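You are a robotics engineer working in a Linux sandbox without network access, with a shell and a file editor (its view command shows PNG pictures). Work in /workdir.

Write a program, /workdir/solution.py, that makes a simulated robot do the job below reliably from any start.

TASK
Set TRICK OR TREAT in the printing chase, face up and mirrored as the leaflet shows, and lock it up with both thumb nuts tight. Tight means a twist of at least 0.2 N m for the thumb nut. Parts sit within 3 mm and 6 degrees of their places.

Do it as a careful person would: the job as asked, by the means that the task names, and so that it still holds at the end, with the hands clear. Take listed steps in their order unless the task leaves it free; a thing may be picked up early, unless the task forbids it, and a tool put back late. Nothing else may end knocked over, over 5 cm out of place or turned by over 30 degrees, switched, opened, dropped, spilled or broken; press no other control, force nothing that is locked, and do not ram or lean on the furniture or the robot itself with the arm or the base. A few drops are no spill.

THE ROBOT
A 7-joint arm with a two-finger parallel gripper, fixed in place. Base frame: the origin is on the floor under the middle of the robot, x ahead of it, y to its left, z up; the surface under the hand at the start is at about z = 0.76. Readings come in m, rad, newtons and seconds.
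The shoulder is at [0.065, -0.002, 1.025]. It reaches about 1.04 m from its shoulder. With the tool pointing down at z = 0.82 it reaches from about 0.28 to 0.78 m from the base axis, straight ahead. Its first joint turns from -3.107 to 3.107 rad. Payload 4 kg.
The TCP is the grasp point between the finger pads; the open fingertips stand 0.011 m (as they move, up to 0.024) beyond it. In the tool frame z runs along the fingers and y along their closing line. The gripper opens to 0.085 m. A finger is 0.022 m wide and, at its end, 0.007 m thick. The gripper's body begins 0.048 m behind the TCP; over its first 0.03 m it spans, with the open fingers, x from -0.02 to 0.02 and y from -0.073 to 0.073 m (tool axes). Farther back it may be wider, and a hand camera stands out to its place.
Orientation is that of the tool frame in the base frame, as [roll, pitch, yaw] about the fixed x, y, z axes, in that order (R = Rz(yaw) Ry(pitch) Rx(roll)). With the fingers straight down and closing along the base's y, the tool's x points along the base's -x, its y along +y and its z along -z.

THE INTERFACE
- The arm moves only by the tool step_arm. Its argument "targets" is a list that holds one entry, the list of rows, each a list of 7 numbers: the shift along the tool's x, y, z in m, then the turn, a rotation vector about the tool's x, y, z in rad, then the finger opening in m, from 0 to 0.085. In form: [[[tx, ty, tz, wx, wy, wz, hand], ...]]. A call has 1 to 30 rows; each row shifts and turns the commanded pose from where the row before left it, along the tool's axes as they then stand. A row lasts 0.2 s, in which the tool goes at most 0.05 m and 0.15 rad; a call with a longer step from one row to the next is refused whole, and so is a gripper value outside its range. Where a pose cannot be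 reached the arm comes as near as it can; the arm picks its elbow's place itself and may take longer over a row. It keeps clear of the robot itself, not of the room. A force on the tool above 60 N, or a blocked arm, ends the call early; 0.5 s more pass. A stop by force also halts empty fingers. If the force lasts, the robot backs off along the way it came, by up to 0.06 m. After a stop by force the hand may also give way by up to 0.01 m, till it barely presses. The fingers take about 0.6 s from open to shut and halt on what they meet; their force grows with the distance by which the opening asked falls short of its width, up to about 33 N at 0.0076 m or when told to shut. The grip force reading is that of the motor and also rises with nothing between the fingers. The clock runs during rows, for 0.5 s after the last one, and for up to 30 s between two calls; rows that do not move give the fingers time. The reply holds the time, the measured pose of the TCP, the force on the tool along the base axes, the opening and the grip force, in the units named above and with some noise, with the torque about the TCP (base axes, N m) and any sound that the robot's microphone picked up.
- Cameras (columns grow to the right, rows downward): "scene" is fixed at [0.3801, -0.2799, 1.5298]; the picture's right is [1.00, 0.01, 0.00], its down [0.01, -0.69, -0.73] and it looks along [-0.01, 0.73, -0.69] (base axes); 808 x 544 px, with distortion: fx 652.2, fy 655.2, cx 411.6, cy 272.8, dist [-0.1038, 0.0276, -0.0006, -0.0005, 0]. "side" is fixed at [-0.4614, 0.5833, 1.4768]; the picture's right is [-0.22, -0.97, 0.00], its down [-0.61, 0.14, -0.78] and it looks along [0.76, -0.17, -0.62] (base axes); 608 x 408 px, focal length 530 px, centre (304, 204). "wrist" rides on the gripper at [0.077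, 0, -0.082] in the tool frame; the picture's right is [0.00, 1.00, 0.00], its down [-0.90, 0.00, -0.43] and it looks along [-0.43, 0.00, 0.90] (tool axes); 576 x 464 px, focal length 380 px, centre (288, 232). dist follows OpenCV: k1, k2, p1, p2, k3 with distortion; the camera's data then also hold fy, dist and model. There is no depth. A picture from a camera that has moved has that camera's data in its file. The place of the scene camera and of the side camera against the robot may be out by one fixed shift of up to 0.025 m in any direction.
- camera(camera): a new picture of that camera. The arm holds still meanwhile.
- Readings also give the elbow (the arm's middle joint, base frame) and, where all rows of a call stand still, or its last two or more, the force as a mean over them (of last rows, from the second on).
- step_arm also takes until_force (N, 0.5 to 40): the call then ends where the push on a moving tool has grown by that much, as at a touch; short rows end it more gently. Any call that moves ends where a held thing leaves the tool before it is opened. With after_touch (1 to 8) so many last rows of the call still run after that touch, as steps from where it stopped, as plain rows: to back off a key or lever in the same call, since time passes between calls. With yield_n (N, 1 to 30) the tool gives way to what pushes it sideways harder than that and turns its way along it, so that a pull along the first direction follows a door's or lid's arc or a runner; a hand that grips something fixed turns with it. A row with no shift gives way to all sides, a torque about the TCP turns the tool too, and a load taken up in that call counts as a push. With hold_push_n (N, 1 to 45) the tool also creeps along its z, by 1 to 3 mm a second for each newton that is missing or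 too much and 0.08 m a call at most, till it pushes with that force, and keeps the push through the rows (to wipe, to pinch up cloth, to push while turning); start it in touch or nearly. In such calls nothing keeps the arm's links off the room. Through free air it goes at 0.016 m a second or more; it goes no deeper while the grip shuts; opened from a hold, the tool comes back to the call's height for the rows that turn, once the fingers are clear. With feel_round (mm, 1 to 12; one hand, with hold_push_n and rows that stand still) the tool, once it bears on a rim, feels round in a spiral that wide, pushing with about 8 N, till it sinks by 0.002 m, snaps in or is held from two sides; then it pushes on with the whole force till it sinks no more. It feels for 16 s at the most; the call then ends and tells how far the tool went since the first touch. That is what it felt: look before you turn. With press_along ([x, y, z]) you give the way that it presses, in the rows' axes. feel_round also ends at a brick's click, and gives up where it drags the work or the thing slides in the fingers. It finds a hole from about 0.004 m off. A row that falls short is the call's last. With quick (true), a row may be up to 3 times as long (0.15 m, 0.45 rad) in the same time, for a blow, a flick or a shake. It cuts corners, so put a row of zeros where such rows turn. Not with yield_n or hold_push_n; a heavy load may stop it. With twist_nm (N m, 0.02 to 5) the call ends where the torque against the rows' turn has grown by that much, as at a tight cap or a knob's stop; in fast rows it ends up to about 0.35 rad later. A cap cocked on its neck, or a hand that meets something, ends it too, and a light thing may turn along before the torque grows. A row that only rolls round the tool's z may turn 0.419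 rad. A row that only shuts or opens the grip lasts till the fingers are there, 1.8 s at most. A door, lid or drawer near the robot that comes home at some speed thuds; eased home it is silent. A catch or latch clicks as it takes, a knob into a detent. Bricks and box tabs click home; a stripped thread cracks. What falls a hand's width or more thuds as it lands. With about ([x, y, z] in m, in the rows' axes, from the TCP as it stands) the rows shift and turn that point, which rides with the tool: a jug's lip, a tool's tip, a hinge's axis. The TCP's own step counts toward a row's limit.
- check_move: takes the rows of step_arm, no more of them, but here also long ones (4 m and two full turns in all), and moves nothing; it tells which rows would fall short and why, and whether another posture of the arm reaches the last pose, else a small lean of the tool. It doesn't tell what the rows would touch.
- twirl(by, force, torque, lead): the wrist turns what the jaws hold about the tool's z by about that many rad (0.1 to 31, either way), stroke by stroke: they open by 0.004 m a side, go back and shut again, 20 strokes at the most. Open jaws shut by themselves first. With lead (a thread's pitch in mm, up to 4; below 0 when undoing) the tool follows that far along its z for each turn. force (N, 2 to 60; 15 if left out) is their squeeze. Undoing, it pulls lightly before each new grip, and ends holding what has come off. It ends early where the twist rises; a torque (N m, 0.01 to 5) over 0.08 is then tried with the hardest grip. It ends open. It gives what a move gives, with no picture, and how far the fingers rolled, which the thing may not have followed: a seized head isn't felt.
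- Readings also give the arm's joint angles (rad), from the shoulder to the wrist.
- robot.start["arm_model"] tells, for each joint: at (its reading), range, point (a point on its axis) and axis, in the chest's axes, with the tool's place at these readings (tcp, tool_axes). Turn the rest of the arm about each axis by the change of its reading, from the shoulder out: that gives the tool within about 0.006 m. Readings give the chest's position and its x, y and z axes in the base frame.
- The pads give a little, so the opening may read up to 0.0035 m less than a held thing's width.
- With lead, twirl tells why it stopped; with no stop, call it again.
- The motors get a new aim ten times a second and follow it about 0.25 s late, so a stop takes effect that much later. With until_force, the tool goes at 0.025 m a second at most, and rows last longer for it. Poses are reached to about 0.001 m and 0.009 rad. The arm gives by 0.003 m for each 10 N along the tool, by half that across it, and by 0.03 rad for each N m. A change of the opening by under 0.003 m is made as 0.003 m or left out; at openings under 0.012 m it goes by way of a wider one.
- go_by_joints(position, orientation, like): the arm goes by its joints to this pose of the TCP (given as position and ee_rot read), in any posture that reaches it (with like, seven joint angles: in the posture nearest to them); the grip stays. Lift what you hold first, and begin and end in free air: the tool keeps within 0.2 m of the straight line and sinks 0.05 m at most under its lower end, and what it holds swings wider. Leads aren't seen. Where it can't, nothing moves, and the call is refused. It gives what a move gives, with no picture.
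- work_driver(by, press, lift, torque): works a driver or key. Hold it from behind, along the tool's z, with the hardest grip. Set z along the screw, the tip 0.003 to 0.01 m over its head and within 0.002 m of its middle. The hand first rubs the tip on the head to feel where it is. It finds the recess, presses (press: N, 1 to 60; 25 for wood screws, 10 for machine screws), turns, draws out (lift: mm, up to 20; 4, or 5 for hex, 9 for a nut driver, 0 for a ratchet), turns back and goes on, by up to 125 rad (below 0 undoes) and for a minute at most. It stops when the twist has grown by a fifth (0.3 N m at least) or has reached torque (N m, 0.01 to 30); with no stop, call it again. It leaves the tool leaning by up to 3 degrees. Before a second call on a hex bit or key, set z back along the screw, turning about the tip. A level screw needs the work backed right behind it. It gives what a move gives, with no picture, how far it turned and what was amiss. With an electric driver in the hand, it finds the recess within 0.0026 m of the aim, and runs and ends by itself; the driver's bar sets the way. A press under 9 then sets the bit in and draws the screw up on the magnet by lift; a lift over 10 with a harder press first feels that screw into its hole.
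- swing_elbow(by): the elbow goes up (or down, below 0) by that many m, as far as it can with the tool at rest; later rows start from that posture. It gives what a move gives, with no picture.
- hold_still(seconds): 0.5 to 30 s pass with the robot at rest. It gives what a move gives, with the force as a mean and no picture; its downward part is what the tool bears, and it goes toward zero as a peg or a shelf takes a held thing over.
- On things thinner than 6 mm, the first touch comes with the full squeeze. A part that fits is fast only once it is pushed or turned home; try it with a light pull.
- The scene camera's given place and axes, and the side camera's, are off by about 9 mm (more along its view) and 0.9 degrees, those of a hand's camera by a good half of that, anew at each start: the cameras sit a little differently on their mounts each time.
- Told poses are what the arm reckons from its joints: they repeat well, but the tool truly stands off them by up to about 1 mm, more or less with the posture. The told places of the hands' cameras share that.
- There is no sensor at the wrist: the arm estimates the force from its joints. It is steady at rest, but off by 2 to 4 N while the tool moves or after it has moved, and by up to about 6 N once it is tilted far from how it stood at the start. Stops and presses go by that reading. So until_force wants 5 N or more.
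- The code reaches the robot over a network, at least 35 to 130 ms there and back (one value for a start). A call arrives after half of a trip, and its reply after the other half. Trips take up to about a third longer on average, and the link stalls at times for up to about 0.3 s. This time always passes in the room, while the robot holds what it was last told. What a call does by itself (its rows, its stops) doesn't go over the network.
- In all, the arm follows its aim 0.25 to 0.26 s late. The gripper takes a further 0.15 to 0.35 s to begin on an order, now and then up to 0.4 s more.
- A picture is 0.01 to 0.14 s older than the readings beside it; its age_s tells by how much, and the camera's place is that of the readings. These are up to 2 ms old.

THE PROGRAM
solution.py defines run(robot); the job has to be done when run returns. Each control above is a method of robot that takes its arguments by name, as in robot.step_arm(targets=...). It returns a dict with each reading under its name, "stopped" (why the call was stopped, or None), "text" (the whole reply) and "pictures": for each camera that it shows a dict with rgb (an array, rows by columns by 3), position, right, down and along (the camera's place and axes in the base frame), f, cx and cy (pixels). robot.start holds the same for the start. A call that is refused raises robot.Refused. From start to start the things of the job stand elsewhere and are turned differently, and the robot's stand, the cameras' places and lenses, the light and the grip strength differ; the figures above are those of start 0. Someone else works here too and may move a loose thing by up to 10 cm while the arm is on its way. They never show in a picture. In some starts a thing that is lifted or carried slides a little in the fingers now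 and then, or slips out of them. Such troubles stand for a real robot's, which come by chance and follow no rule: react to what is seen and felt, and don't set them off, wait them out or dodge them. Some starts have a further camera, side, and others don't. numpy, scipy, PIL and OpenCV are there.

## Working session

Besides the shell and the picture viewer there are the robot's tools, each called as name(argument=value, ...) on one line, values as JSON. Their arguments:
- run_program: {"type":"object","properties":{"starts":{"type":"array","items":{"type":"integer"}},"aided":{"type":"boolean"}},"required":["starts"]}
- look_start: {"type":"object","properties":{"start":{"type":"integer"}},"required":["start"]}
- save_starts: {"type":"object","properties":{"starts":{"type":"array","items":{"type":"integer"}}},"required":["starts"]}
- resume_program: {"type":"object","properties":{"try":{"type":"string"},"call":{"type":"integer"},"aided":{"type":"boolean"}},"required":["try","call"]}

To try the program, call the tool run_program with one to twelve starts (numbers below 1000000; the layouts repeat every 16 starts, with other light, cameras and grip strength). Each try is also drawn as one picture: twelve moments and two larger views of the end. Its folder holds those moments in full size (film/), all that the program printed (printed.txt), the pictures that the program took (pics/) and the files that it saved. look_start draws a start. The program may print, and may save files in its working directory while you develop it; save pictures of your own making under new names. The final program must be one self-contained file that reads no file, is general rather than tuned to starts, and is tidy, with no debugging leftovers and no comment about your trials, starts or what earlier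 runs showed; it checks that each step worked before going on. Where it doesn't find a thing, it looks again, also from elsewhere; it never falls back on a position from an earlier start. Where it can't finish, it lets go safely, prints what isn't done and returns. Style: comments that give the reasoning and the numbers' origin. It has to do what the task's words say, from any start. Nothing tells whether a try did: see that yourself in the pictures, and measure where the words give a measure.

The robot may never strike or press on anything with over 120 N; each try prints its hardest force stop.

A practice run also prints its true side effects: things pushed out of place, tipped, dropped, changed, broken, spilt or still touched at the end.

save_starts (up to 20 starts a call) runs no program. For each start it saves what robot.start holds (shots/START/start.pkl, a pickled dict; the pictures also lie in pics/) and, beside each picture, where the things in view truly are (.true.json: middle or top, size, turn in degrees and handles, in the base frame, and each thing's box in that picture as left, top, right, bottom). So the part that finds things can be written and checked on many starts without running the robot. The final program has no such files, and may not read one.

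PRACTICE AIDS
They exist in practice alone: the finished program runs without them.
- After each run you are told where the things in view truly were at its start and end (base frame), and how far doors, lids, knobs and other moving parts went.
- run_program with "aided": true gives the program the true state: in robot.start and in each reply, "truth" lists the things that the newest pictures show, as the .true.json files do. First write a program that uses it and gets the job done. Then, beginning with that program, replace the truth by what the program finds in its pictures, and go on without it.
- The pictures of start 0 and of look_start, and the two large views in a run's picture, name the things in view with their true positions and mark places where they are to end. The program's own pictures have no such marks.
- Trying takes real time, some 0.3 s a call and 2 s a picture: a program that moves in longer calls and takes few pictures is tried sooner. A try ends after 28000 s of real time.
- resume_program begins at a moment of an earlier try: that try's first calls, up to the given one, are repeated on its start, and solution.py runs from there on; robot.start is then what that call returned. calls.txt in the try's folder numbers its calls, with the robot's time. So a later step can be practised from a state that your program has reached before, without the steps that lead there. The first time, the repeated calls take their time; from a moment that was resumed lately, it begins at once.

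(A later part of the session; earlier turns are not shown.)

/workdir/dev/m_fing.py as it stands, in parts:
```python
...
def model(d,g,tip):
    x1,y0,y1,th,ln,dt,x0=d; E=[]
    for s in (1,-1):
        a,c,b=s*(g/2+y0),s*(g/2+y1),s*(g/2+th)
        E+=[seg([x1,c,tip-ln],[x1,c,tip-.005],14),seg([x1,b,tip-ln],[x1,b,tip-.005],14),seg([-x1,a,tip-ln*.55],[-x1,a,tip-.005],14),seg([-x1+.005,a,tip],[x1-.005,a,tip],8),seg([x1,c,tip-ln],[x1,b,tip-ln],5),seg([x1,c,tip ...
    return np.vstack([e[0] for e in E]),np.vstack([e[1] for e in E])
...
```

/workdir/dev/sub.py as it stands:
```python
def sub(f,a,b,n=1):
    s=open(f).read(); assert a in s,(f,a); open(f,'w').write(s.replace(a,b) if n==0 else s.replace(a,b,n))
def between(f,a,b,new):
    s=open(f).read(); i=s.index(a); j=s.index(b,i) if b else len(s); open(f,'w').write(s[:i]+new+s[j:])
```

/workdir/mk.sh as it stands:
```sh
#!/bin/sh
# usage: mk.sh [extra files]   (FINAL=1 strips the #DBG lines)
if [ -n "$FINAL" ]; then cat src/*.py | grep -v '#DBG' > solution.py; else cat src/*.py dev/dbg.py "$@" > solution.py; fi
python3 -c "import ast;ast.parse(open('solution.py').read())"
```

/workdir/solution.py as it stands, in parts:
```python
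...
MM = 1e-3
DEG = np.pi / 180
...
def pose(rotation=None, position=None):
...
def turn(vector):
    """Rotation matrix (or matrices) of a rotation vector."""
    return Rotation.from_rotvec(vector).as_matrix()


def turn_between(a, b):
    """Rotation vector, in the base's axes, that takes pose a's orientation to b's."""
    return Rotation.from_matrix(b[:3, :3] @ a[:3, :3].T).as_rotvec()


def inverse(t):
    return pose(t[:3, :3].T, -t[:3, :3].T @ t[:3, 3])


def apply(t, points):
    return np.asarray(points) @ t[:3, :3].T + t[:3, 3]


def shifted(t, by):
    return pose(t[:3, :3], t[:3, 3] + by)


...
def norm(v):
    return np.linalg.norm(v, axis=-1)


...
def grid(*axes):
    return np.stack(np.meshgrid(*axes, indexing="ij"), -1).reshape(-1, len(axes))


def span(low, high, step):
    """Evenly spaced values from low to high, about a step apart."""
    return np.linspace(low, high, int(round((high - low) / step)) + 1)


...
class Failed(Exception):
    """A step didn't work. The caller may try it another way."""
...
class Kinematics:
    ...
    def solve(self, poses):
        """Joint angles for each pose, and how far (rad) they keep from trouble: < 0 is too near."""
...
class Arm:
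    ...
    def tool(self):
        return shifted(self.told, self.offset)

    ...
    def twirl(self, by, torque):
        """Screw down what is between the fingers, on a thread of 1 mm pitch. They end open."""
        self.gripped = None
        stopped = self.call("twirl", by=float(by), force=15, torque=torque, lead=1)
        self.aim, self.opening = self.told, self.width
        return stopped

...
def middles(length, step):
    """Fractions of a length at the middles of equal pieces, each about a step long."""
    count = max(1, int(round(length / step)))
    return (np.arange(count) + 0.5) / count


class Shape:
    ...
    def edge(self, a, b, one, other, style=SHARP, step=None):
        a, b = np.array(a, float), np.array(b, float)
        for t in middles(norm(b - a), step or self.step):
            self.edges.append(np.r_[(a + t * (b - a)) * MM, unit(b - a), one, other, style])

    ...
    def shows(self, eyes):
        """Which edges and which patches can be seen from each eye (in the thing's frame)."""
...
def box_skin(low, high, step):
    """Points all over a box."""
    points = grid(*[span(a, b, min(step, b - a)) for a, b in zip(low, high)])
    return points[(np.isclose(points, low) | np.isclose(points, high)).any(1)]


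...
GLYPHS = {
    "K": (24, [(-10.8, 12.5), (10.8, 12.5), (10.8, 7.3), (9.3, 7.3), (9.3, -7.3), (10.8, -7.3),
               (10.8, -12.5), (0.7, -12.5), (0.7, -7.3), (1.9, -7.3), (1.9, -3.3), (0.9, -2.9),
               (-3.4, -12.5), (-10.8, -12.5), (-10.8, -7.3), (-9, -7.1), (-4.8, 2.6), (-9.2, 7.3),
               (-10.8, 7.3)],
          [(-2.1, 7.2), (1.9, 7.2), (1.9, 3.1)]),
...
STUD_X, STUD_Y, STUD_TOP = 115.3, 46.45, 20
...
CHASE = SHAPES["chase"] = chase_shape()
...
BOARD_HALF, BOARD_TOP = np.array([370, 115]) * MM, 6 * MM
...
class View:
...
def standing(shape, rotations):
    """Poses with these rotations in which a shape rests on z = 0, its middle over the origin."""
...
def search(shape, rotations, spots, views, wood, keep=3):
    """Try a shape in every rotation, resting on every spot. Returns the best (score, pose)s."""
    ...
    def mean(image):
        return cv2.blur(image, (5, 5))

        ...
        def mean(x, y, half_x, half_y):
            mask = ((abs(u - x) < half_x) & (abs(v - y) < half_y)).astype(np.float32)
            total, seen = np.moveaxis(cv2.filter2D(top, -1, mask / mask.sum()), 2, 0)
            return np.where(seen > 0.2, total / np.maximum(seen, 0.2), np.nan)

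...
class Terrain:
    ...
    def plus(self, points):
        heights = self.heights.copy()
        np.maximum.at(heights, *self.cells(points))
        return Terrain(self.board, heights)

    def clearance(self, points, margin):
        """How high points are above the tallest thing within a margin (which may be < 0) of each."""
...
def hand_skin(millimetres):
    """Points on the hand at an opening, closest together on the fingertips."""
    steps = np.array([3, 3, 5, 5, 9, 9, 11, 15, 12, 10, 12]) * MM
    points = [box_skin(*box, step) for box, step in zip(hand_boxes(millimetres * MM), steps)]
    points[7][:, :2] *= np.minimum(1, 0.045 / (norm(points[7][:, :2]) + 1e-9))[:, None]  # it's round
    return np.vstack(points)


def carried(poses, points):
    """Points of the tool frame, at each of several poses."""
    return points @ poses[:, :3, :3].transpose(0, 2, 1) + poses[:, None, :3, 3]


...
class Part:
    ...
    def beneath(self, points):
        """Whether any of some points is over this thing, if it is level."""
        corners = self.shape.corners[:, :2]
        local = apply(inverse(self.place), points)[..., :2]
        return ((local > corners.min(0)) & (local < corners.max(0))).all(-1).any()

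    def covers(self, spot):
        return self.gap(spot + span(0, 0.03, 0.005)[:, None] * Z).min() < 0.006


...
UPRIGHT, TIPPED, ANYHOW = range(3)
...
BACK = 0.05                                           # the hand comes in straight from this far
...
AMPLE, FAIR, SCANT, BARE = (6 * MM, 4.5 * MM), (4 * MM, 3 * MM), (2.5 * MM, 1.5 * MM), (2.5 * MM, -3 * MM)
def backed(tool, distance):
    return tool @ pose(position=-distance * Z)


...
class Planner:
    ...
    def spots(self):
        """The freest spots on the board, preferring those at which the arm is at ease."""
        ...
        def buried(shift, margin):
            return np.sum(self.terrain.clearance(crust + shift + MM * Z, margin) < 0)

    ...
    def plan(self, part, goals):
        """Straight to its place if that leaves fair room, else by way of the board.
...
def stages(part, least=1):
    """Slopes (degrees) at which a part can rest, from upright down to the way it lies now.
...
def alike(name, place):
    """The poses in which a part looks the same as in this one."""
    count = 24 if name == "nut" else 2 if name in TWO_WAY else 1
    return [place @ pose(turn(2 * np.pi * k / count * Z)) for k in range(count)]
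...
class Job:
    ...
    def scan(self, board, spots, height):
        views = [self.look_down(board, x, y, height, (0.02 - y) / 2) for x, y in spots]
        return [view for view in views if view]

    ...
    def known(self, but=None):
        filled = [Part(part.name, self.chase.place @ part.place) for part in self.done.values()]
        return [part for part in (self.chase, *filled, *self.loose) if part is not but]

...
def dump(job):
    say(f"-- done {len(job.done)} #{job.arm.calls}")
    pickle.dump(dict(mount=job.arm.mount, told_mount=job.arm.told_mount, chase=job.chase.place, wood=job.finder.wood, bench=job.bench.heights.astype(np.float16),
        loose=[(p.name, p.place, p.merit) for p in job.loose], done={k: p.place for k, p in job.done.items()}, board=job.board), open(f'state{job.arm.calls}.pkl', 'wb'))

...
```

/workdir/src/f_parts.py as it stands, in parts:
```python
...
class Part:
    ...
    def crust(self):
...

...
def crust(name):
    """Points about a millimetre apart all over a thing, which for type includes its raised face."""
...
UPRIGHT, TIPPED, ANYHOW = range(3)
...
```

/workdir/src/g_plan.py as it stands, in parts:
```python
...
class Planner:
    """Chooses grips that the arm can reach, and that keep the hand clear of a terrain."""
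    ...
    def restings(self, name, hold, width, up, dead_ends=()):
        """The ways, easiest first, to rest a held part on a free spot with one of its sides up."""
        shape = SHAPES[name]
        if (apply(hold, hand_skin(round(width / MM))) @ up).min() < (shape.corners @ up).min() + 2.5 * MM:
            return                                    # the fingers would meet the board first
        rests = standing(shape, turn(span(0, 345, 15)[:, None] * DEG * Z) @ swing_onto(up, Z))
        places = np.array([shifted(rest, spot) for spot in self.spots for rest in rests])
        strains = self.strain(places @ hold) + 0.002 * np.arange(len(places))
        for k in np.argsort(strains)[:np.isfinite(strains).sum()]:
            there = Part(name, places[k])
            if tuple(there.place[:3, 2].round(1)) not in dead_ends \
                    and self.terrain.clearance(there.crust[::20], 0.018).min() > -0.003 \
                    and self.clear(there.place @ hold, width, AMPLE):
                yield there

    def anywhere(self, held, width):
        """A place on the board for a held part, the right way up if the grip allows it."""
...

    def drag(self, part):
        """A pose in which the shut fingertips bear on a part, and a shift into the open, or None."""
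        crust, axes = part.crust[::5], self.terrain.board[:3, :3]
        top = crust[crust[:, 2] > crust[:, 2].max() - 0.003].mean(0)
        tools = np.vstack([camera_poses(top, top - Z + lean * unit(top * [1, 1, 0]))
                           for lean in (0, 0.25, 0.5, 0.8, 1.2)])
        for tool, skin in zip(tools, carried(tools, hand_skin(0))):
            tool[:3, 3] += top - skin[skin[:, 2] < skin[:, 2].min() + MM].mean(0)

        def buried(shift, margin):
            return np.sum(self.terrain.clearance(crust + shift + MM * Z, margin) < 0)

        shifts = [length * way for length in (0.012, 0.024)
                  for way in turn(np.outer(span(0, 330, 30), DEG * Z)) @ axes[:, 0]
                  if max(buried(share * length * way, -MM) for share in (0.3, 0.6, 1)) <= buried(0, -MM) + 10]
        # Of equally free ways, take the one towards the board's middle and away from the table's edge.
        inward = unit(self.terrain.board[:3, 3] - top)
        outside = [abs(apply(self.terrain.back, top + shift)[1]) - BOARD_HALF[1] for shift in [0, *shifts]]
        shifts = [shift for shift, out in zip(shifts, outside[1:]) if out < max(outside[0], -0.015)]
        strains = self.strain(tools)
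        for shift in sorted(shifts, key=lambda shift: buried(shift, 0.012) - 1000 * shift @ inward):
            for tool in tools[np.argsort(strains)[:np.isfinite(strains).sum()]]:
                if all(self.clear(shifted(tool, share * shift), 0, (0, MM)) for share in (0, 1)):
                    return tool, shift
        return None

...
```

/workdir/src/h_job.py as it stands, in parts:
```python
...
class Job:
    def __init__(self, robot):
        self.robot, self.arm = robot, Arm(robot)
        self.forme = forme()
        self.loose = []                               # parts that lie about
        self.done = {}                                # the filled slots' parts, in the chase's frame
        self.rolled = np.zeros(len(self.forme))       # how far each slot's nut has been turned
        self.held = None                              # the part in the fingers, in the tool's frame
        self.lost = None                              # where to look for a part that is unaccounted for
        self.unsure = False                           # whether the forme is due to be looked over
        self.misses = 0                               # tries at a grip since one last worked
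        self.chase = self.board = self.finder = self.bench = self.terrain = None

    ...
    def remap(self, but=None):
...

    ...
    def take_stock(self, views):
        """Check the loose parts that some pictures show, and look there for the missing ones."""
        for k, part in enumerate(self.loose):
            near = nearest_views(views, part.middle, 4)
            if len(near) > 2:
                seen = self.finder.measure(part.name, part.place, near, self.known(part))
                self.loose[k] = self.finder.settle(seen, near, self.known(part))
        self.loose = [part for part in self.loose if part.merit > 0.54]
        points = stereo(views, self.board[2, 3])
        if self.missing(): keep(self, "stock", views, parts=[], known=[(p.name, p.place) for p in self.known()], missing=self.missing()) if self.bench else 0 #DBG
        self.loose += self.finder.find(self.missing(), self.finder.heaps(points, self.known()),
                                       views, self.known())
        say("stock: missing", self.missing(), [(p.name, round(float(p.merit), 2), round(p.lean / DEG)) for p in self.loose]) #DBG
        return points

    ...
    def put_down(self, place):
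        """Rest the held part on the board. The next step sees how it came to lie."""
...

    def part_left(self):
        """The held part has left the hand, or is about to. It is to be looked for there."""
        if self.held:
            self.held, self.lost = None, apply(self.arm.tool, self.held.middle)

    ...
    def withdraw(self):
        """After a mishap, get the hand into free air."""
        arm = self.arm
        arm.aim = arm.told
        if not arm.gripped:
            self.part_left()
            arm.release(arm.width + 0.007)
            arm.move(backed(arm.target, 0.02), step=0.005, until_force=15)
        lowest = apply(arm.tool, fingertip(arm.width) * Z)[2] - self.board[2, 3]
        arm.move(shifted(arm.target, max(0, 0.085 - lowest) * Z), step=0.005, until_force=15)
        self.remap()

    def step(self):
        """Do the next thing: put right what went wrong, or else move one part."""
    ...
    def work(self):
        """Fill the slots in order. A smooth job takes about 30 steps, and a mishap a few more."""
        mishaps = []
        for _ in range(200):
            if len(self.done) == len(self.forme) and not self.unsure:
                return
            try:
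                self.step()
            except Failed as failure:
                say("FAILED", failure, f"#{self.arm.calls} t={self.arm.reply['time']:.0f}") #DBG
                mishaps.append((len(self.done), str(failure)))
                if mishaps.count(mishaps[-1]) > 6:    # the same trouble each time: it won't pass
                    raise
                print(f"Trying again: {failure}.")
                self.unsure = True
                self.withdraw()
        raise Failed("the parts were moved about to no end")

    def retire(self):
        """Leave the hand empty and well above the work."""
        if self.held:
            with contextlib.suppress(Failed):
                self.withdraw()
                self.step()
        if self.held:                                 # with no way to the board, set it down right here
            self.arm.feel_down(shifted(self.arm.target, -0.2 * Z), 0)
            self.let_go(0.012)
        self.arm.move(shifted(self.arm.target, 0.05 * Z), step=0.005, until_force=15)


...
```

```bash
cd /workdir && cat src/f_parts.py
```

```text
# ---------------------------------------------------------------------------------- the parts

class Part:
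    """A thing in a pose, and how well the pictures bore that out."""

    def __init__(self, name, place, merit=1.0):
        self.name, self.shape, self.place, self.merit = name, SHAPES[name], place, merit

    @property
    def middle(self):
        return apply(self.place, self.shape.middle)

    @property
    def lean(self):
        return angle(self.place[:3, 2], Z)

    @property
    def doubt(self):
        """The merit under which a fit is doubtful. Bright steel takes on the colours round it."""
        return 0.38 if self.name == "lock" else 0.52

    def gap(self, points):
        return self.shape.gap(apply(inverse(self.place), points))

    @property
    def crust(self):
        return apply(self.place, crust(self.name))

    def beneath(self, points):
        """Whether any of some points is over this thing, if it is level."""
        corners = self.shape.corners[:, :2]
        local = apply(inverse(self.place), points)[..., :2]
        return ((local > corners.min(0)) & (local < corners.max(0))).all(-1).any()

    def covers(self, spot):
        return self.gap(spot + span(0, 0.03, 0.005)[:, None] * Z).min() < 0.006


@functools.cache
def crust(name):
    """Points about a millimetre apart all over a thing, which for type includes its raised face."""
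    shape = SHAPES[name]
    points = np.vstack([grid(*[span(a, b, 1 * MM) for a, b in zip(solid.min(0), solid.max(0))])
                        for solid in shape.solids])
    points = points[np.abs(shape.gap(points) + 0.45 * MM) < 0.55 * MM]
    return points * [1, 1, FACE / BODY if name in GLYPHS else 1]


UPRIGHT, TIPPED, ANYHOW = range(3)


@functools.cache
def rests(name, manner):
    """Rotations in which a part may lie: upright, tipped over, or anyhow (as on other things).

    The first two also come leaning a little, as on the board's edge.
    """
    if name == "nut" or manner == ANYHOW:
        ups = [turn(way * Z) @ turn(slope * X) @ Z for slope in span(0, np.pi, 15 * DEG)
               for way in np.linspace(0, 2 * np.pi, int(1.5 + 22 * np.sin(slope)), endpoint=False)]
        if name == "nut":
            return np.array([swing_onto(Z, up) for up in ups])
        return np.array([turn(yaw * DEG * Z) @ swing_onto(up, Z)
                         for up in ups for yaw in range(0, 360, 15)])
    sides = [X, -X, Y, -Y, -Z] if manner == TIPPED else [Z]
    step, lean = (5, 5) if name in ("bar", "lock") else (12, 15)
    whole = 180 if name in TWO_WAY else 360
    leans = [np.eye(3)] + [turn(lean * DEG * turn(way * DEG * Z)[0]) for way in range(0, 360, 90)]
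    return np.array([tilt @ turn(yaw * DEG * Z) @ swing_onto(side, Z)
                     for side in sides for tilt in leans for yaw in range(0, whole, step)])


def rivals(part, names):
    """Names and poses that would look much like a part's, its own among them."""
    if part.name in GLYPHS:
        flips = [np.eye(4)] + [pose(turn(np.pi * X), BODY * MM * Z)] * int(part.lean > 1)
        return [(name, part.place @ flip @ pose(turn(yaw * Z))) for name in GLYPHS if name in names
                for flip in flips for yaw in (0, np.pi)]
    along = {"bar": X, "lock": Y, "nut": Z}[part.name] * part.shape.radius
    return [(part.name, part.place @ pose(position=share * along)) for share in span(-0.48, 0.48, 0.06)]


def nearest_views(views, spot, count):
    """The views that show a spot largest and with most room round it."""
    ring = spot + np.c_[circle(0, 0, 0.025, 8), np.zeros(8)]
    shares = np.array([view.sees(ring).mean() for view in views])
    order = np.argsort([-share ** 2 / norm(view.eye - spot) for share, view in zip(shares, views)])
    return [views[k] for k in order[:count] if shares[k] > 0.4]


class Finder:
    """Finds parts on and round the board.

    A true fit has a merit of 0.6 to 0.9, and a fit to some other thing one of 0.5 at most.
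    """

    def __init__(self, board, views):
        self.board = board
        spots = apply(board, grid(span(-0.35, 0.35, 0.01), span(-0.1, 0.1, 0.01), [BOARD_TOP]))
        self.wood = np.median(np.vstack([sample(v.rgb, v.project(spots))[v.sees(spots)]
                                         for v in views]), axis=0)

    def ground(self, points):
        """The height of the board or the table under points."""
        local = apply(inverse(self.board), points)
        return self.board[2, 3] + BOARD_TOP * (np.abs(local[..., :2]) < BOARD_HALF).all(-1)

    def chase(self, shape, stand, yaws, reach, views):
        """The pose of the chase (a shape, with or without type) near a pose on the board, or None."""
        offsets = span(-reach, reach, 0.004)
        for _, place in search(shape, turn(np.outer(yaws, DEG * Z)) @ stand[:3, :3],
                               apply(stand, grid(offsets, offsets, [0])), views, self.wood):
            place = fit(shape, place, views, reaches=(6, 5, 4, 3, 2, 1.5),
                        slack=(0.01, 0.01, 0.003, 0.003, 0.003, 0.1))
            if agreement(shape, place, views, self.wood)[0] > 0.52:
                return place
        return None

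    def heaps(self, points, known):
        """Spots over which many surface points stand that no known thing explains, densest first."""
        on_board = self.ground(points) > self.board[2, 3]
        height = points[:, 2] - self.board[2, 3]
        points = points[(height > 0.011) & (height < np.where(on_board, 0.075, 0.04))]
        for part in known:
            points = points[part.gap(points) > 0.004]
        flat, spots = cKDTree(points[:, :2]), []
        density = flat.query_ball_point(points[:, :2], 0.012, return_length=True)
        while density.max(initial=0) >= 15:
            spot = points[flat.query_ball_point(points[density.argmax(), :2], 0.014)].mean(0)
            spots.append(np.r_[spot[:2], self.ground(spot)])
            density[flat.query_ball_point(spot[:2], 0.02) + [density.argmax()]] = 0
        return spots

    def measure(self, name, place, views, others, shown=None, **options):
        """Fit a part, from a pose that is nearly right. A share of its edges has to be shown."""
        shape, hiding = SHAPES[name], [(other.shape, other.place) for other in others]
        place = fit(shape, place, views, hiding, **options)
        edges, colours, seen = agreement(shape, place, views, self.wood, hiding)
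        corners = apply(place, shape.corners)
        sunk = max([(self.ground(corners) - corners[:, 2]).max()]
                   + [-other.gap(corners).min() for other in others])
        return Part(name, place, (0.6 * edges + 0.4 * colours)
                    * min(1, seen / (shown or min(0.25, 0.1 * len(views))))
                    - np.clip(50 * (sunk - 0.0045), 0, 0.5))

    def likeliest(self, guesses, views, others, **options):
        # With its face out of sight a block has fewer edges to match, which flatters it.
        return max((self.measure(name, place, views, others, **options) for name, place in guesses),
                   key=lambda part: part.merit - 0.05 * (part.lean > 1), default=None)

    def levels(self, spot, others):
        """Heights above the ground at which a thing near a spot might rest on others."""
        near = np.vstack([other.crust[::15] for other in others])
        tallest = near[norm((near - spot)[:, :2]) < 0.03, 2].max(initial=spot[2]) - spot[2]
        return span(0, tallest, 0.006) if tallest > 0.005 else ()

    def identify(self, spot, names, views, others, manner, wide):
        """The likeliest part, of some names, for a thing near a spot on the ground."""
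        views = nearest_views(views, spot + 0.015 * Z, 4)
        floors = [other.place[2, 3] - spot[2] for other in others if other.shape is CHASE and other.beneath(spot)]
        levels = self.levels(spot, others) if manner == ANYHOW else floors or [0]
        guesses = []
        for name in sorted(set(names)) if views and len(levels) else ():
            shape = SHAPES[name]
            reach = (1.0 if name == "bar" else 0.7) * shape.radius + wide
            offsets = span(-reach, reach, 0.07 * shape.radius)
            spots = spot + grid(offsets, offsets, levels)
            for kind in {UPRIGHT, manner} if name not in ("nut", "bar") or manner == ANYHOW else {UPRIGHT}:
                rotations = rests(name, kind)
                for batch in np.array_split(rotations, 1 + len(rotations) // 1000):
                    guesses += [(score, name, place)
                                for score, place in search(shape, batch, spots, views[:3], self.wood)]
        guesses.sort(key=lambda guess: -guess[0])
        part = self.likeliest([guess[1:] for guess in guesses[:6 + 6 * (manner == ANYHOW)]], views, others,
                              reaches=(6, 4, 3, 2, 1.5))
        if part and part.merit > 0.45:
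            part = self.settle(self.likeliest(rivals(part, names), views, others), views, others)
        return part

    def settle(self, part, views, others):
        """A part that is nearly flat on even ground is quite flat; pictures can't tell so finely."""
        place, corners = part.place, apply(part.place, part.shape.corners)
        up = np.round(place[2, :3] * 0.55)
        if norm(up) != 1 or angle(place[2, :3], up) > (12 if part.name == "nut" else 4) * DEG:
            return part
        if np.ptp(self.ground(corners[corners[:, 2] < corners[:, 2].min() + 0.005])) > 0:
            return part
        level = swing_onto(place[:3, :3] @ up, self.board[:3, 2]) @ place[:3, :3]
        flat = self.measure(part.name, pose(level, part.middle - level @ part.shape.middle), views,
                            others, slack=(0.01, 0.01, 0.01, 1e-4, 1e-4, 0.3))
        return flat if flat.merit > part.merit - 0.1 else part

    def find(self, names, spots, views, known, wide=0.0, least=0.54):
        """Find as many of the named parts as the pictures show near these spots.

        The clear cases go first, which leaves few names to try in every awkward pose.
        """
        names, found, doubtful = list(names), [], []

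        def accept(part):
            if part.name in names and all(p.gap(part.middle) > 0.003 for p in known + found):
                names.remove(part.name)
                found.append(part)

        for manner in (UPRIGHT, TIPPED, ANYHOW):
            left = [spot for spot in spots if not any(part.covers(spot) for part in found + doubtful)]
            for spot in left[:4] * (len(names) < 4) if manner == ANYHOW else spots:
                if names and not any(part.covers(spot) for part in found):
                    part = self.identify(spot, names, views, known + found, manner, wide)
                    if part and part.merit > (0.64, 0.78, 0.7)[manner]:
                        accept(part)
                    elif part and part.merit > least and manner != UPRIGHT:
                        doubtful.append(part)
        for part in sorted(doubtful, key=lambda part: -part.merit):
            accept(part)
        return found
```

```bash
cd /workdir && FINAL=1 ./mk.sh && wc solution.py && awk 'length>100' solution.py | wc -l && awk 'length>100 {print NR": "length": "$0}' solution.py | cut -c1-135; python3 -m pyflakes solution.py 2>&1 | head -3
```

```text
  2055  12903 103535 solution.py
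64
284: 102:             if drift > 0.5:                           # the joints' way back would swing the tool wide
387: 102:             for s, t in grid(middles(norm(b - a), 2 * self.step), middles(high - low, 2 * self.step)):
552: 104:         for a, b in (((10.88, seam, -36), (10.88, seam, -5)), ((10.88, outer, -36), (10.88, outer, -5)),
566: 109: # The chase stands in the middle of a board. The board's frame has its origin under its middle, on the table.
645: 102:         return points, np.clip(miss, -reach, reach), self.focus * gain @ self.camera[:3, :3].T, weight
664: 101:     """Which edges a view shows of a thing, and how squarely it sees each patch (0 if not at all)."""
729: 103:                     by_camera = -levers(points, gain, view.eye) @ np.kron(np.eye(2), view.tool[:3, :3])
766: 101:     brass = np.minimum.reduce([(yellow + np.maximum(light, 0) - 0.3) / 0.15, (0.4 - red) / 0.1, lit])
805: 106:         edges, facing = shape.shows(np.einsum("ni,nij->nj", view.eye - poses[:, :3, 3], poses[:, :3, :3]))
831: 103:             found.append((scores[k, best[k]] / len(views), shifted(poses[k], spots[best[k]] - centre)))
866: 102:         grey = cv2.resize(v.tone[..., 1:].mean(2), None, fx=0.5, fy=0.5, interpolation=cv2.INTER_AREA)
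898: 104:     good = (merit.max(0) > 0.72) & (merit.max(0) > rival + 0.08) & (best > 0) & (best < len(levels) - 1)
914: 104:         near = cKDTree(points[source != k]).query(points[source == k], 3, distance_upper_bound=0.003)[0]
1028: 101:         """How high points are above the tallest thing within a margin (which may be < 0) of each."""
1042: 101:     points[7][:, :2] *= np.minimum(1, 0.045 / (norm(points[7][:, :2]) + 1e-9))[:, None]  # it's round
1139: 104:     return [(part.name, part.place @ pose(position=share * along)) for share in span(-0.48, 0.48, 0.06)]
1168: 102:         """The pose of the chase (a shape, with or without type) near a pose on the board, or None."""
1179: 101:         """Spots over which many surface points stand that no known thing explains, densest first."""
1219: 114:         floors = [other.place[2, 3] - spot[2] for other in others if other.shape is CHASE and other.beneath(spot)]
1227: 107:             for kind in {UPRIGHT, manner} if name not in ("nut", "bar") or manner == ANYHOW else {UPRIGHT}:
1231: 102:                                 for score, place in search(shape, batch, spots, views[:3], self.wood)]
1233: 107:         part = self.likeliest([guess[1:] for guess in guesses[:6 + 6 * (manner == ANYHOW)]], views, others,
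1240: 101:         """A part that is nearly flat on even ground is quite flat; pictures can't tell so finely."""
1265: 102:             left = [spot for spot in spots if not any(part.covers(spot) for part in found + doubtful)]
1284: 106: AMPLE, FAIR, SCANT, BARE = (6 * MM, 4.5 * MM), (4 * MM, 3 * MM), (2.5 * MM, 1.5 * MM), (2.5 * MM, -3 * MM)
1312: 101:     pieces = shape.solids if name == "nut" and not last else shape.solids[-1:]   # body, knob or head
1314: 104:     closings = [(piece, across, Z) for piece in pieces for across in turn(np.outer(turns, DEG * Z)) @ Y]
1322: 105:         face = grid(span(-half, half, MM), span((piece @ up).min(), (piece @ up).max(), MM)) @ [side, up]
1329: 105:         turned = [(roll, turn(roll * DEG * sideways) @ axes, axes) for roll in rolls for axes in squares]
1334: 102:                 continue                              # too few square mm, or a wider piece in the way
1364: 102:             room[near] = np.minimum(*(self.model.solve(backed(tools[near], b))[1] for b in (0, BACK)))
1370: 103:         return all(self.terrain.clearance(carried(poses, hand_skin(round(opening / MM))), margin).min()
1389: 105:         spots = apply(terrain.board, grid(span(-0.3, 0.3, 0.025), span(-0.05, 0.05, 0.025), [BOARD_TOP]))
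1401: 103:         if 90 in slopes:                              # held by face and foot, it rests on the far side
1422: 106:         if (apply(hold, hand_skin(round(width / MM))) @ up).min() < (shape.corners @ up).min() + 2.5 * MM:
1442: 101:         """A pose in which the shut fingertips bear on a part, and a shift into the open, or None."""
1455: 110:                   if max(buried(share * length * way, -MM) for share in (0.3, 0.6, 1)) <= buried(0, -MM) + 10]
1456: 103:         # Of equally free ways, take the one towards the board's middle and away from the table's edge.
1458: 107:         outside = [abs(apply(self.terrain.back, top + shift)[1]) - BOARD_HALF[1] for shift in [0, *shifts]]
1477: 107:             (self.aside(part, slopes, room) for room in (FAIR, SCANT, BARE) for slopes in stages(part, 2)))
1502: 101:     places += [("lock", (STUD_X, 0, 0))] + [("nut", (STUD_X, side * STUD_Y, 12)) for side in (1, -1)]
1515: 101: DESCENTS = {"bar": (3, 1.5, 3), "block": (12.5, 9, 3.5), "lock": (23.3, 17, 3.5), "nut": (8, 6, 9.5)}
1527: 101:         self.done = {}                                # the filled slots' parts, in the chase's frame
1530: 104:         self.lost = None                              # where to look for a part that is unaccounted for
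1560: 106:                     self.terrain.clearance(carried(path, skin), 0.006).min() >= min(*ends, 0.012) - 0.001:
1675: 103:         self.terrain = self.terrain.plus(spot + box_skin((-0.04, -0.04, 0), (0.04, 0.04, 0.04), 0.005))
1677: 102:         # Slanting by 35 degrees, views show a thing's sides too. They are spread round from this one.
1683: 101:         found = self.finder.find(self.missing(), [spot], views, self.known(), wide=0.012, least=0.68)
1738: 101:             pressed = shifted(arm.tool, -0.0025 * Z)  # the arm gives 0.3 mm a newton, so that is 8 N
1752: 106:         guesses = rivals(part, GLYPHS) if plan.last and part.name in GLYPHS else [(part.name, part.place)]
1757: 108:         if seen.merit < part.doubt or seen.name != part.name or norm(turn_between(place, part.place)) > 0.3:
1792: 108:             for x, z, pitch in grid(span(-0.004, 0.004, 0.004), span(0, 0.01, 0.005), span(-0.3, 0.3, 0.15))
1795: 108:             0.08 + 12 * norm(fitted.middle - part.middle) + 0.25 * norm(turn_between(place, fitted.place))))
1840: 105:         found = self.finder.chase(whole, stand, span(-30, 30, 3), 0.12, self.scan(stand, OVERVIEW, 0.32))
1865: 105:         self.travel(shifted(self.chase.place @ goal @ inverse(self.held.place), (0.04 - goal[2, 3]) * Z))
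1891: 101:         turned = min(norm(turn_between(place, seen.place)) for place in alike(part.name, part.place))
1893: 103:                 part.name == "nut" or norm(seen.middle - part.middle) < 2.5 * MM and turned < 4 * DEG):
1900: 101:         The pads slip at about 0.4 N m, so a weak grip is tried with less, though over the 0.2 asked.
1906: 111:             stopped = arm.twirl(np.clip(41 - self.rolled[index], 1, 14) if self.rolled[index] else 2.5, torque)
1913: 108:                                       reaches=(12, 8, 5, 3, 2), slack=np.array([3, 3, 0.3, 20, 20, 1]) * MM)
1950: 112:             if part.name == slot.name == "nut" and norm(off[:2]) < 0.003 and off[2] < 0.009 and part.lean < 0.2:
1963: 111:                     norm(turn_between(part.place, place)) < 4 * DEG for place in alike(slot.name, slot.place)):
1998: 102:             self.put_down(Planner(self.arm.model, self.terrain).anywhere(self.held, self.arm.gripped))
2039: 104:         if self.held:                                 # with no way to the board, set it down right here
python3.13: No module named pyflakes
```

```bash
cd /workdir && cp solution.py /tmp/before.py && cat > /tmp/wrap.py <<'EOF'
import glob
files=sorted(glob.glob('src/*.py')); S={f:open(f).read() for f in files}
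def R(a,b):
    hit=[f for f in files if a in S[f]]
    assert len(hit)==1 and S[hit[0]].count(a)==1,(a,hit)
    S[hit[0]]=S[hit[0]].replace(a,b)
R("# the joints' way back would swing the tool wide","# the joints' way would swing the tool wide")
R("grid(middles(norm(b - a), 2 * self.step), middles(high - low, 2 * self.step)):","grid(middles(norm(b - a), 2 * self.step),\n                             middles(high - low, 2 * self.step)):")
R("(10.88, seam, -5)), ((10.88, outer, -36), (10.88, outer, -5)),\n                     ((-10.88, inner, -20), (-10.88, inner, -5)), ((-6, inner, 0), (6, inner, 0)),",
  "(10.88, seam, -5)),\n                     ((10.88, outer, -36), (10.88, outer, -5)),\n                     ((-10.88, inner, -20), (-10.88, inner, -5)),\n                     ((-6, inner, 0), (6, inner, 0)),")
R("# The chase stands in the middle of a board. The board's frame has its origin under its middle, on the table.","# The chase stands in the middle of a board, whose frame has its origin on the table under there.")
R("        return points, np.clip(miss, -reach, reach), self.focus * gain @ self.camera[:3, :3].T, weight","        return (points, np.clip(miss, -reach, reach), self.focus * gain @ self.camera[:3, :3].T,\n                weight)")
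R("and how squarely it sees each patch (0 if not at all).","and how squarely it sees each patch (0 if hidden).")
R("view.eye) @ np.kron(np.eye(2), view.tool[:3, :3])","view.eye) \\\n                        @ np.kron(np.eye(2), view.tool[:3, :3])")
R("(yellow + np.maximum(light, 0) - 0.3) / 0.15, (0.4 - red) / 0.1, lit])","(yellow + np.maximum(light, 0) - 0.3) / 0.15,\n                               (0.4 - red) / 0.1, lit])")
R('shape.shows(np.einsum("ni,nij->nj"','shape.shows(\n            np.einsum("ni,nij->nj"')
R("/ len(views), shifted(poses[k], spots[best[k]] - centre)))","/ len(views),\n                          shifted(poses[k], spots[best[k]] - centre)))")
R("fx=0.5, fy=0.5, interpolation=cv2.INTER_AREA)","fx=0.5, fy=0.5,\n                          interpolation=cv2.INTER_AREA)")
R("rival + 0.08) & (best > 0)","rival + 0.08) \\\n        & (best > 0)")
R("query(points[source == k], 3, distance_upper_bound=0.003)[0]","query(points[source == k], 3,\n                                                  distance_upper_bound=0.003)[0]")
R("How high points are above the tallest thing within a margin (which may be < 0) of each.","How high points are above the tallest thing within a margin (maybe < 0) of each.")
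R("    points[7][:, :2] *= np.minimum(1, 0.045 / (norm(points[7][:, :2]) + 1e-9))[:, None]  # it's round","    # The wrist is round.\n    points[7][:, :2] *= np.minimum(1, 0.045 / (norm(points[7][:, :2]) + 1e-9))[:, None]")
R("pose(position=share * along)) for share in","pose(position=share * along))\n            for share in")
R("The pose of the chase (a shape, with or without type) near a pose on the board, or None.","The pose of the chase's shape, with or without type, near one on the board, or None.")
R("Spots over which many surface points stand that no known thing explains, densest first.","Spots with many surface points over them that no known thing explains, densest first.")
R("for other in others if other.shape is CHASE and other.beneath(spot)]","for other in others\n                  if other.shape is CHASE and other.beneath(spot)]")
R("                    guesses += [(score, name, place)\n                                for score, place in search(shape, batch, spots, views[:3], self.wood)]","                    guesses += [(score, name, place) for score, place\n                                in search(shape, batch, spots, views[:3], self.wood)]")
R("(manner == ANYHOW)]], views, others,\n                              reaches=","(manner == ANYHOW)]],\n                              views, others, reaches=")
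R("A part that is nearly flat on even ground is quite flat; pictures can't tell so finely.","A part nearly flat on even ground is quite flat; pictures can't tell so finely.")
R("left = [spot for spot in spots if not any(part.covers(spot) for part in found + doubtful)]","left = [spot for spot in spots\n                    if not any(part.covers(spot) for part in found + doubtful)]")
R("    pieces = shape.solids if name == \"nut\" and not last else shape.solids[-1:]   # body, knob or head","    # A thing's last piece is the one to hold: its body, knob or head.\n    pieces = shape.solids if name == \"nut\" and not last else shape.solids[-1:]")
R("for piece in pieces for across in turn(","for piece in pieces\n                for across in turn(")
R("face = grid(span(-half, half, MM), span((piece @ up).min(), (piece @ up).max(), MM)) @ [side, up]","face = grid(span(-half, half, MM),\n                    span((piece @ up).min(), (piece @ up).max(), MM)) @ [side, up]")
R("@ axes, axes) for roll in rolls for axes in squares]","@ axes, axes)\n                  for roll in rolls for axes in squares]")
R("# too few square mm, or a wider piece in the way","# too few square mm, or another piece is met")
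R("np.minimum(*(self.model.solve(backed(tools[near], b))[1] for b in (0, BACK)))","np.minimum(*(self.model.solve(backed(tools[near], b))[1]\n                                      for b in (0, BACK)))")
R("        return all(self.terrain.clearance(carried(poses, hand_skin(round(opening / MM))), margin).min()\n                   > 1.5 * MM for poses, opening in ((way[:1], width), (way, width + 2 * gap)))",
  "        return all(\n            self.terrain.clearance(carried(poses, hand_skin(round(opening / MM))), margin).min()\n            > 1.5 * MM for poses, opening in ((way[:1], width), (way, width + 2 * gap)))")
R("spots = apply(terrain.board, grid(span(-0.3","spots = apply(terrain.board,\n                      grid(span(-0.3")
R("# held by face and foot, it rests on the far side","# held by face and foot, the far side is down")
R("@ up).min() < (shape.corners @ up).min() + 2.5 * MM:","@ up).min() \\\n                < (shape.corners @ up).min() + 2.5 * MM:")
R("A pose in which the shut fingertips bear on a part, and a shift into the open, or None.","A pose for the shut fingertips on a part, and a shift into the open; or None.")
R("for share in (0.3, 0.6, 1)) <= buried(0, -MM) + 10]","for share in (0.3, 0.6, 1))\n                  <= buried(0, -MM) + 10]")
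R("# Of equally free ways, take the one towards the board's middle and away from the table's edge.","# Of equally free ways, take one towards the board's middle, and none to the table's edge.")
R("- BOARD_HALF[1] for shift in [0, *shifts]]","- BOARD_HALF[1]\n                   for shift in [0, *shifts]]")
R("for room in (FAIR, SCANT, BARE) for slopes in stages(part, 2)))","for room in (FAIR, SCANT, BARE)\n             for slopes in stages(part, 2)))")
R('[("lock", (STUD_X, 0, 0))] + [("nut"','[("lock", (STUD_X, 0, 0))] \\\n        + [("nut"')
R('"block": (12.5, 9, 3.5), "lock"','"block": (12.5, 9, 3.5),\n            "lock"')
R("# the filled slots' parts, in the chase's frame","# filled slots' parts, in the chase's frame")
R("# where to look for a part that is unaccounted for","# where to look for a part that is astray")
R("0.006).min() >= min(*ends, 0.012) - 0.001:","0.006).min() \\\n                    >= min(*ends, 0.012) - 0.001:")
R("self.terrain.plus(spot + box_skin(","self.terrain.plus(\n            spot + box_skin(")
R("# Slanting by 35 degrees, views show a thing's sides too. They are spread round from this one.","# Slanting by 35 degrees, views show a thing's sides too. They go round from this one.")
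R("[spot], views, self.known(), wide=0.012, least=0.68)","[spot], views, self.known(),\n                                 wide=0.012, least=0.68)")
R("            pressed = shifted(arm.tool, -0.0025 * Z)  # the arm gives 0.3 mm a newton, so that is 8 N","            pressed = shifted(arm.tool, -0.0025 * Z)  # 8 N, as the arm gives 0.3 mm a newton")
R("if plan.last and part.name in GLYPHS else [(part.name, part.place)]","if plan.last and part.name in GLYPHS \\\n            else [(part.name, part.place)]")
R("seen.name != part.name or norm(turn_between(place, part.place)) > 0.3:","seen.name != part.name \\\n                or norm(turn_between(place, part.place)) > 0.3:")
R("span(0, 0.01, 0.005), span(-0.3, 0.3, 0.15))","span(0, 0.01, 0.005),\n                                    span(-0.3, 0.3, 0.15))")
R("12 * norm(fitted.middle - part.middle) + 0.25 *","12 * norm(fitted.middle - part.middle)\n            + 0.25 *")
R("span(-30, 30, 3), 0.12, self.scan(","span(-30, 30, 3), 0.12,\n                                  self.scan(")
R("inverse(self.held.place), (0.04 - goal[2, 3]) * Z))","inverse(self.held.place),\n                            (0.04 - goal[2, 3]) * Z))")
R("norm(turn_between(place, seen.place)) for place in alike(part.name, part.place))","norm(turn_between(place, seen.place))\n                     for place in alike(part.name, part.place))")
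R('part.name == "nut" or norm(seen.middle - part.middle)','part.name == "nut"\n                or norm(seen.middle - part.middle)')
R("The pads slip at about 0.4 N m, so a weak grip is tried with less, though over the 0.2 asked.","The pads slip at about 0.4 N m, so a weak grip is tried with less, but over the 0.2 asked.")
R("reaches=(12, 8, 5, 3, 2), slack=np.array","reaches=(12, 8, 5, 3, 2),\n                                      slack=np.array")
R('norm(off[:2]) < 0.003 and off[2] < 0.009 and part.lean < 0.2:','norm(off[:2]) < 0.003 and off[2] < 0.009 \\\n                    and part.lean < 0.2:')
R("< 4 * DEG for place in alike(slot.name, slot.place)):","< 4 * DEG\n                    for place in alike(slot.name, slot.place)):")
R("# with no way to the board, set it down right here","# no way to the board: set it down here")
for f in files: open(f,'w').write(S[f].strip('\n')+('\n' if f==files[-1] else '\n\n\n'))
EOF
python3 /tmp/wrap.py && FINAL=1 ./mk.sh && cat > dev/same.py <<'EOF'
import ast,sys
def tree(p):
    t=ast.parse(open(p).read())
    for n in ast.walk(t):
        if isinstance(n,(ast.FunctionDef,ast.ClassDef,ast.Module)) and ast.get_docstring(n): n.body=n.body[1:]
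    return ast.dump(t)
print('same' if tree(sys.argv[1])==tree(sys.argv[2]) else 'DIFFERENT')
EOF
python3 dev/same.py /tmp/before.py solution.py; awk 'length>100 {print NR": "length": "$0}' solution.py | cut -c1-135
```

```text
same
1241: 107:             for kind in {UPRIGHT, manner} if name not in ("nut", "bar") or manner == ANYHOW else {UPRIGHT}:
1299: 106: AMPLE, FAIR, SCANT, BARE = (6 * MM, 4.5 * MM), (4 * MM, 3 * MM), (2.5 * MM, 1.5 * MM), (2.5 * MM, -3 * MM)
1947: 111:             stopped = arm.twirl(np.clip(41 - self.rolled[index], 1, 14) if self.rolled[index] else 2.5, torque)
2042: 102:             self.put_down(Planner(self.arm.model, self.terrain).anywhere(self.held, self.arm.gripped))
```

```bash
cd /workdir && cat > /tmp/e.py <<'EOF'
exec(open('dev/sub.py').read())
sub('src/f_parts.py','''            for kind in {UPRIGHT, manner} if name not in ("nut", "bar") or manner == ANYHOW else {UPRIGHT}:
''','''            # A tipped bar looks like an upright one, and a nut is always tried every way up.
            for kind in {UPRIGHT, manner} - ({TIPPED} if name in ("nut", "bar") else set()):
''')
sub('src/g_plan.py','''AMPLE, FAIR, SCANT, BARE = (6 * MM, 4.5 * MM), (4 * MM, 3 * MM), (2.5 * MM, 1.5 * MM), (2.5 * MM, -3 * MM)
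''','''AMPLE, FAIR = (6 * MM, 4.5 * MM), (4 * MM, 3 * MM)
SCANT, BARE = (2.5 * MM, 1.5 * MM), (2.5 * MM, -3 * MM)
''')
sub('src/g_plan.py','''        rests = standing(shape, turn(''','''        poses = standing(shape, turn(''')
sub('src/g_plan.py','''for spot in self.spots for rest in rests])''','''for spot in self.spots for rest in poses])''')
sub('src/g_plan.py','''        crust, axes = part.crust[::5], self.terrain.board[:3, :3]
        top = crust[crust[:, 2] > crust[:, 2].max() - 0.003].mean(0)''','''        points, axes = part.crust[::5], self.terrain.board[:3, :3]
        top = points[points[:, 2] > points[:, 2].max() - 0.003].mean(0)''')
sub('src/g_plan.py','clearance(crust + shift','clearance(points + shift')
H='src/h_job.py'
sub(H,'''            stopped = arm.twirl(np.clip(41 - self.rolled[index], 1, 14) if self.rolled[index] else 2.5, torque)
''','''            by = np.clip(41 - self.rolled[index], 1, 14) if self.rolled[index] else 2.5
            stopped = arm.twirl(by, torque)
''')
sub(H,'''        self.unsure = False                           # whether the forme is due to be looked over
''','''        self.upset = False                            # whether a step has just broken off
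        self.unsure = False                           # whether the forme is due to be looked over
''')
sub(H,'''        """Check the loose parts that some pictures show, and look there for the missing ones."""
''','''        """Check the loose parts that some pictures show, and look there for the missing ones."""
        if not views:
            raise Failed("the camera couldn't be brought over the bench")
''')
sub(H,'''    def part_left(self):''','''    def set_aside(self):
        self.put_down(Planner(self.arm.model, self.terrain).anywhere(self.held, self.arm.gripped))

    def part_left(self):''')
sub(H,'''step=0.005, until_force=15)
        self.remap()
''','''step=0.005, until_force=15)
        self.upset = False
        self.remap()
''')
sub(H,'''        if self.held:
            self.put_down(Planner(self.arm.model, self.terrain).anywhere(self.held, self.arm.gripped))
        elif self.lost''','''        if self.upset:
            self.withdraw()
        elif self.held:
            self.set_aside()
        elif self.lost''')
sub(H,'''                mishaps.append((len(self.done), str(failure)))
''','''                self.upset = self.unsure = True
                mishaps.append((len(self.done), str(failure)))
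''')
sub(H,'''                self.unsure = True
                self.withdraw()
        raise''','''        raise''')
sub(H,'for _ in range(200):','for _ in range(250):')
sub(H,'''        if self.held:
            with contextlib.suppress(Failed):
                self.withdraw()
                self.step()
        if self.held:   ''','''        with contextlib.suppress(Failed):
            if self.upset:
                self.withdraw()
            if self.held:
                self.set_aside()
        if self.held:   ''')
EOF
python3 /tmp/e.py && FINAL=1 ./mk.sh && awk 'length>100 {print NR": "length": "$0}' solution.py; python3 - <<'EOF'
import ast,collections,re
src=open('/workdir/solution.py').read(); t=ast.parse(src)
names=collections.Counter(re.findall(r'[A-Za-z_]\w*',src))
for n in ast.walk(t):
    if isinstance(n,(ast.FunctionDef,ast.ClassDef)) and names[n.name]<2: print('unused',n.name)
    if isinstance(n,ast.Name) and isinstance(n.ctx,ast.Store) and names[n.id]<2: print('once',n.id)
    if isinstance(n,ast.Attribute) and isinstance(n.ctx,ast.Store) and len(re.findall(r'\.'+n.attr+r'\b',src))<2: print('attr',n.attr)
    if isinstance(n,(ast.Import,ast.ImportFrom)):
        for a in n.names:
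            if names[a.asname or a.name]<2: print('import',a.name)
top={n.name for n in t.body if isinstance(n,(ast.FunctionDef,ast.ClassDef))}
for f in ast.walk(t):
    if isinstance(f,ast.FunctionDef):
        st={n.id for n in ast.walk(f) if isinstance(n,ast.Name) and isinstance(n.ctx,ast.Store)}|{a.arg for a in f.args.args}
        ld={n.id for n in ast.walk(f) if isinstance(n,ast.Name) and isinstance(n.ctx,ast.Load)}
        if st-ld-{'_','self'}: print(f.name,'unread',st-ld-{'_','self'})
        if st&top: print(f.name,'shadows',st&top)
EOF
tail -75 solution.py
```

```text
add unread {'mine'}
        """After a mishap, get the hand into free air."""
        arm = self.arm
        arm.aim = arm.told
        if not arm.gripped:
            self.part_left()
            arm.release(arm.width + 0.007)
            arm.move(backed(arm.target, 0.02), step=0.005, until_force=15)
        lowest = apply(arm.tool, fingertip(arm.width) * Z)[2] - self.board[2, 3]
        arm.move(shifted(arm.target, max(0, 0.085 - lowest) * Z), step=0.005, until_force=15)
        self.upset = False
        self.remap()

    def step(self):
        """Do the next thing: put right what went wrong, or else move one part."""
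        if self.upset:
            self.withdraw()
        elif self.held:
            self.set_aside()
        elif self.lost is not None:
            spot, self.lost = self.lost, None
            self.look_round(spot)
        elif self.unsure and not self.strays():
            self.proof()
            self.unsure = False
        else:
            index = min(set(range(len(self.forme))) - set(self.done))
            if self.adopt(index):
                return
            part, plan = self.choose(self.forme[index])
            self.pick(part, plan)
            if plan.last:
                self.insert(index, plan.place)
            else:
                self.put_down(plan.place)

    def work(self):
        """Fill the slots in order. A smooth job takes about 30 steps, and a mishap a few more."""
        mishaps = []
        for _ in range(250):
            if len(self.done) == len(self.forme) and not self.unsure:
                return
            try:
                self.step()
            except Failed as failure:
                self.upset = self.unsure = True
                mishaps.append((len(self.done), str(failure)))
                if mishaps.count(mishaps[-1]) > 6:    # the same trouble each time: it won't pass
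                    raise
                print(f"Trying again: {failure}.")
        raise Failed("the parts were moved about to no end")

    def retire(self):
        """Leave the hand empty and well above the work."""
        with contextlib.suppress(Failed):
            if self.upset:
                self.withdraw()
            if self.held:
                self.set_aside()
        if self.held:                                 # no way to the board: set it down here
            self.arm.feel_down(shifted(self.arm.target, -0.2 * Z), 0)
            self.let_go(0.012)
        self.arm.move(shifted(self.arm.target, 0.05 * Z), step=0.005, until_force=15)


def run(robot):
    job = Job(robot)
    try:
        job.survey()
        job.work()
        print("The forme is set and locked up.")
    except Failed as failure:
        left = [slot.name for index, slot in enumerate(job.forme) if index not in job.done]
        print(f"Not finished: {failure}. Still to do: {', '.join(left)}.")
    with contextlib.suppress(Failed):
        job.retire()
```

```bash
cd /workdir && ./mk.sh && cp -r src bak/src_027 && df -h /workdir | tail -1 && du -sh runs
```

```text
/dev/vda        252G   12G   70G  15% /
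9.5G	runs
```

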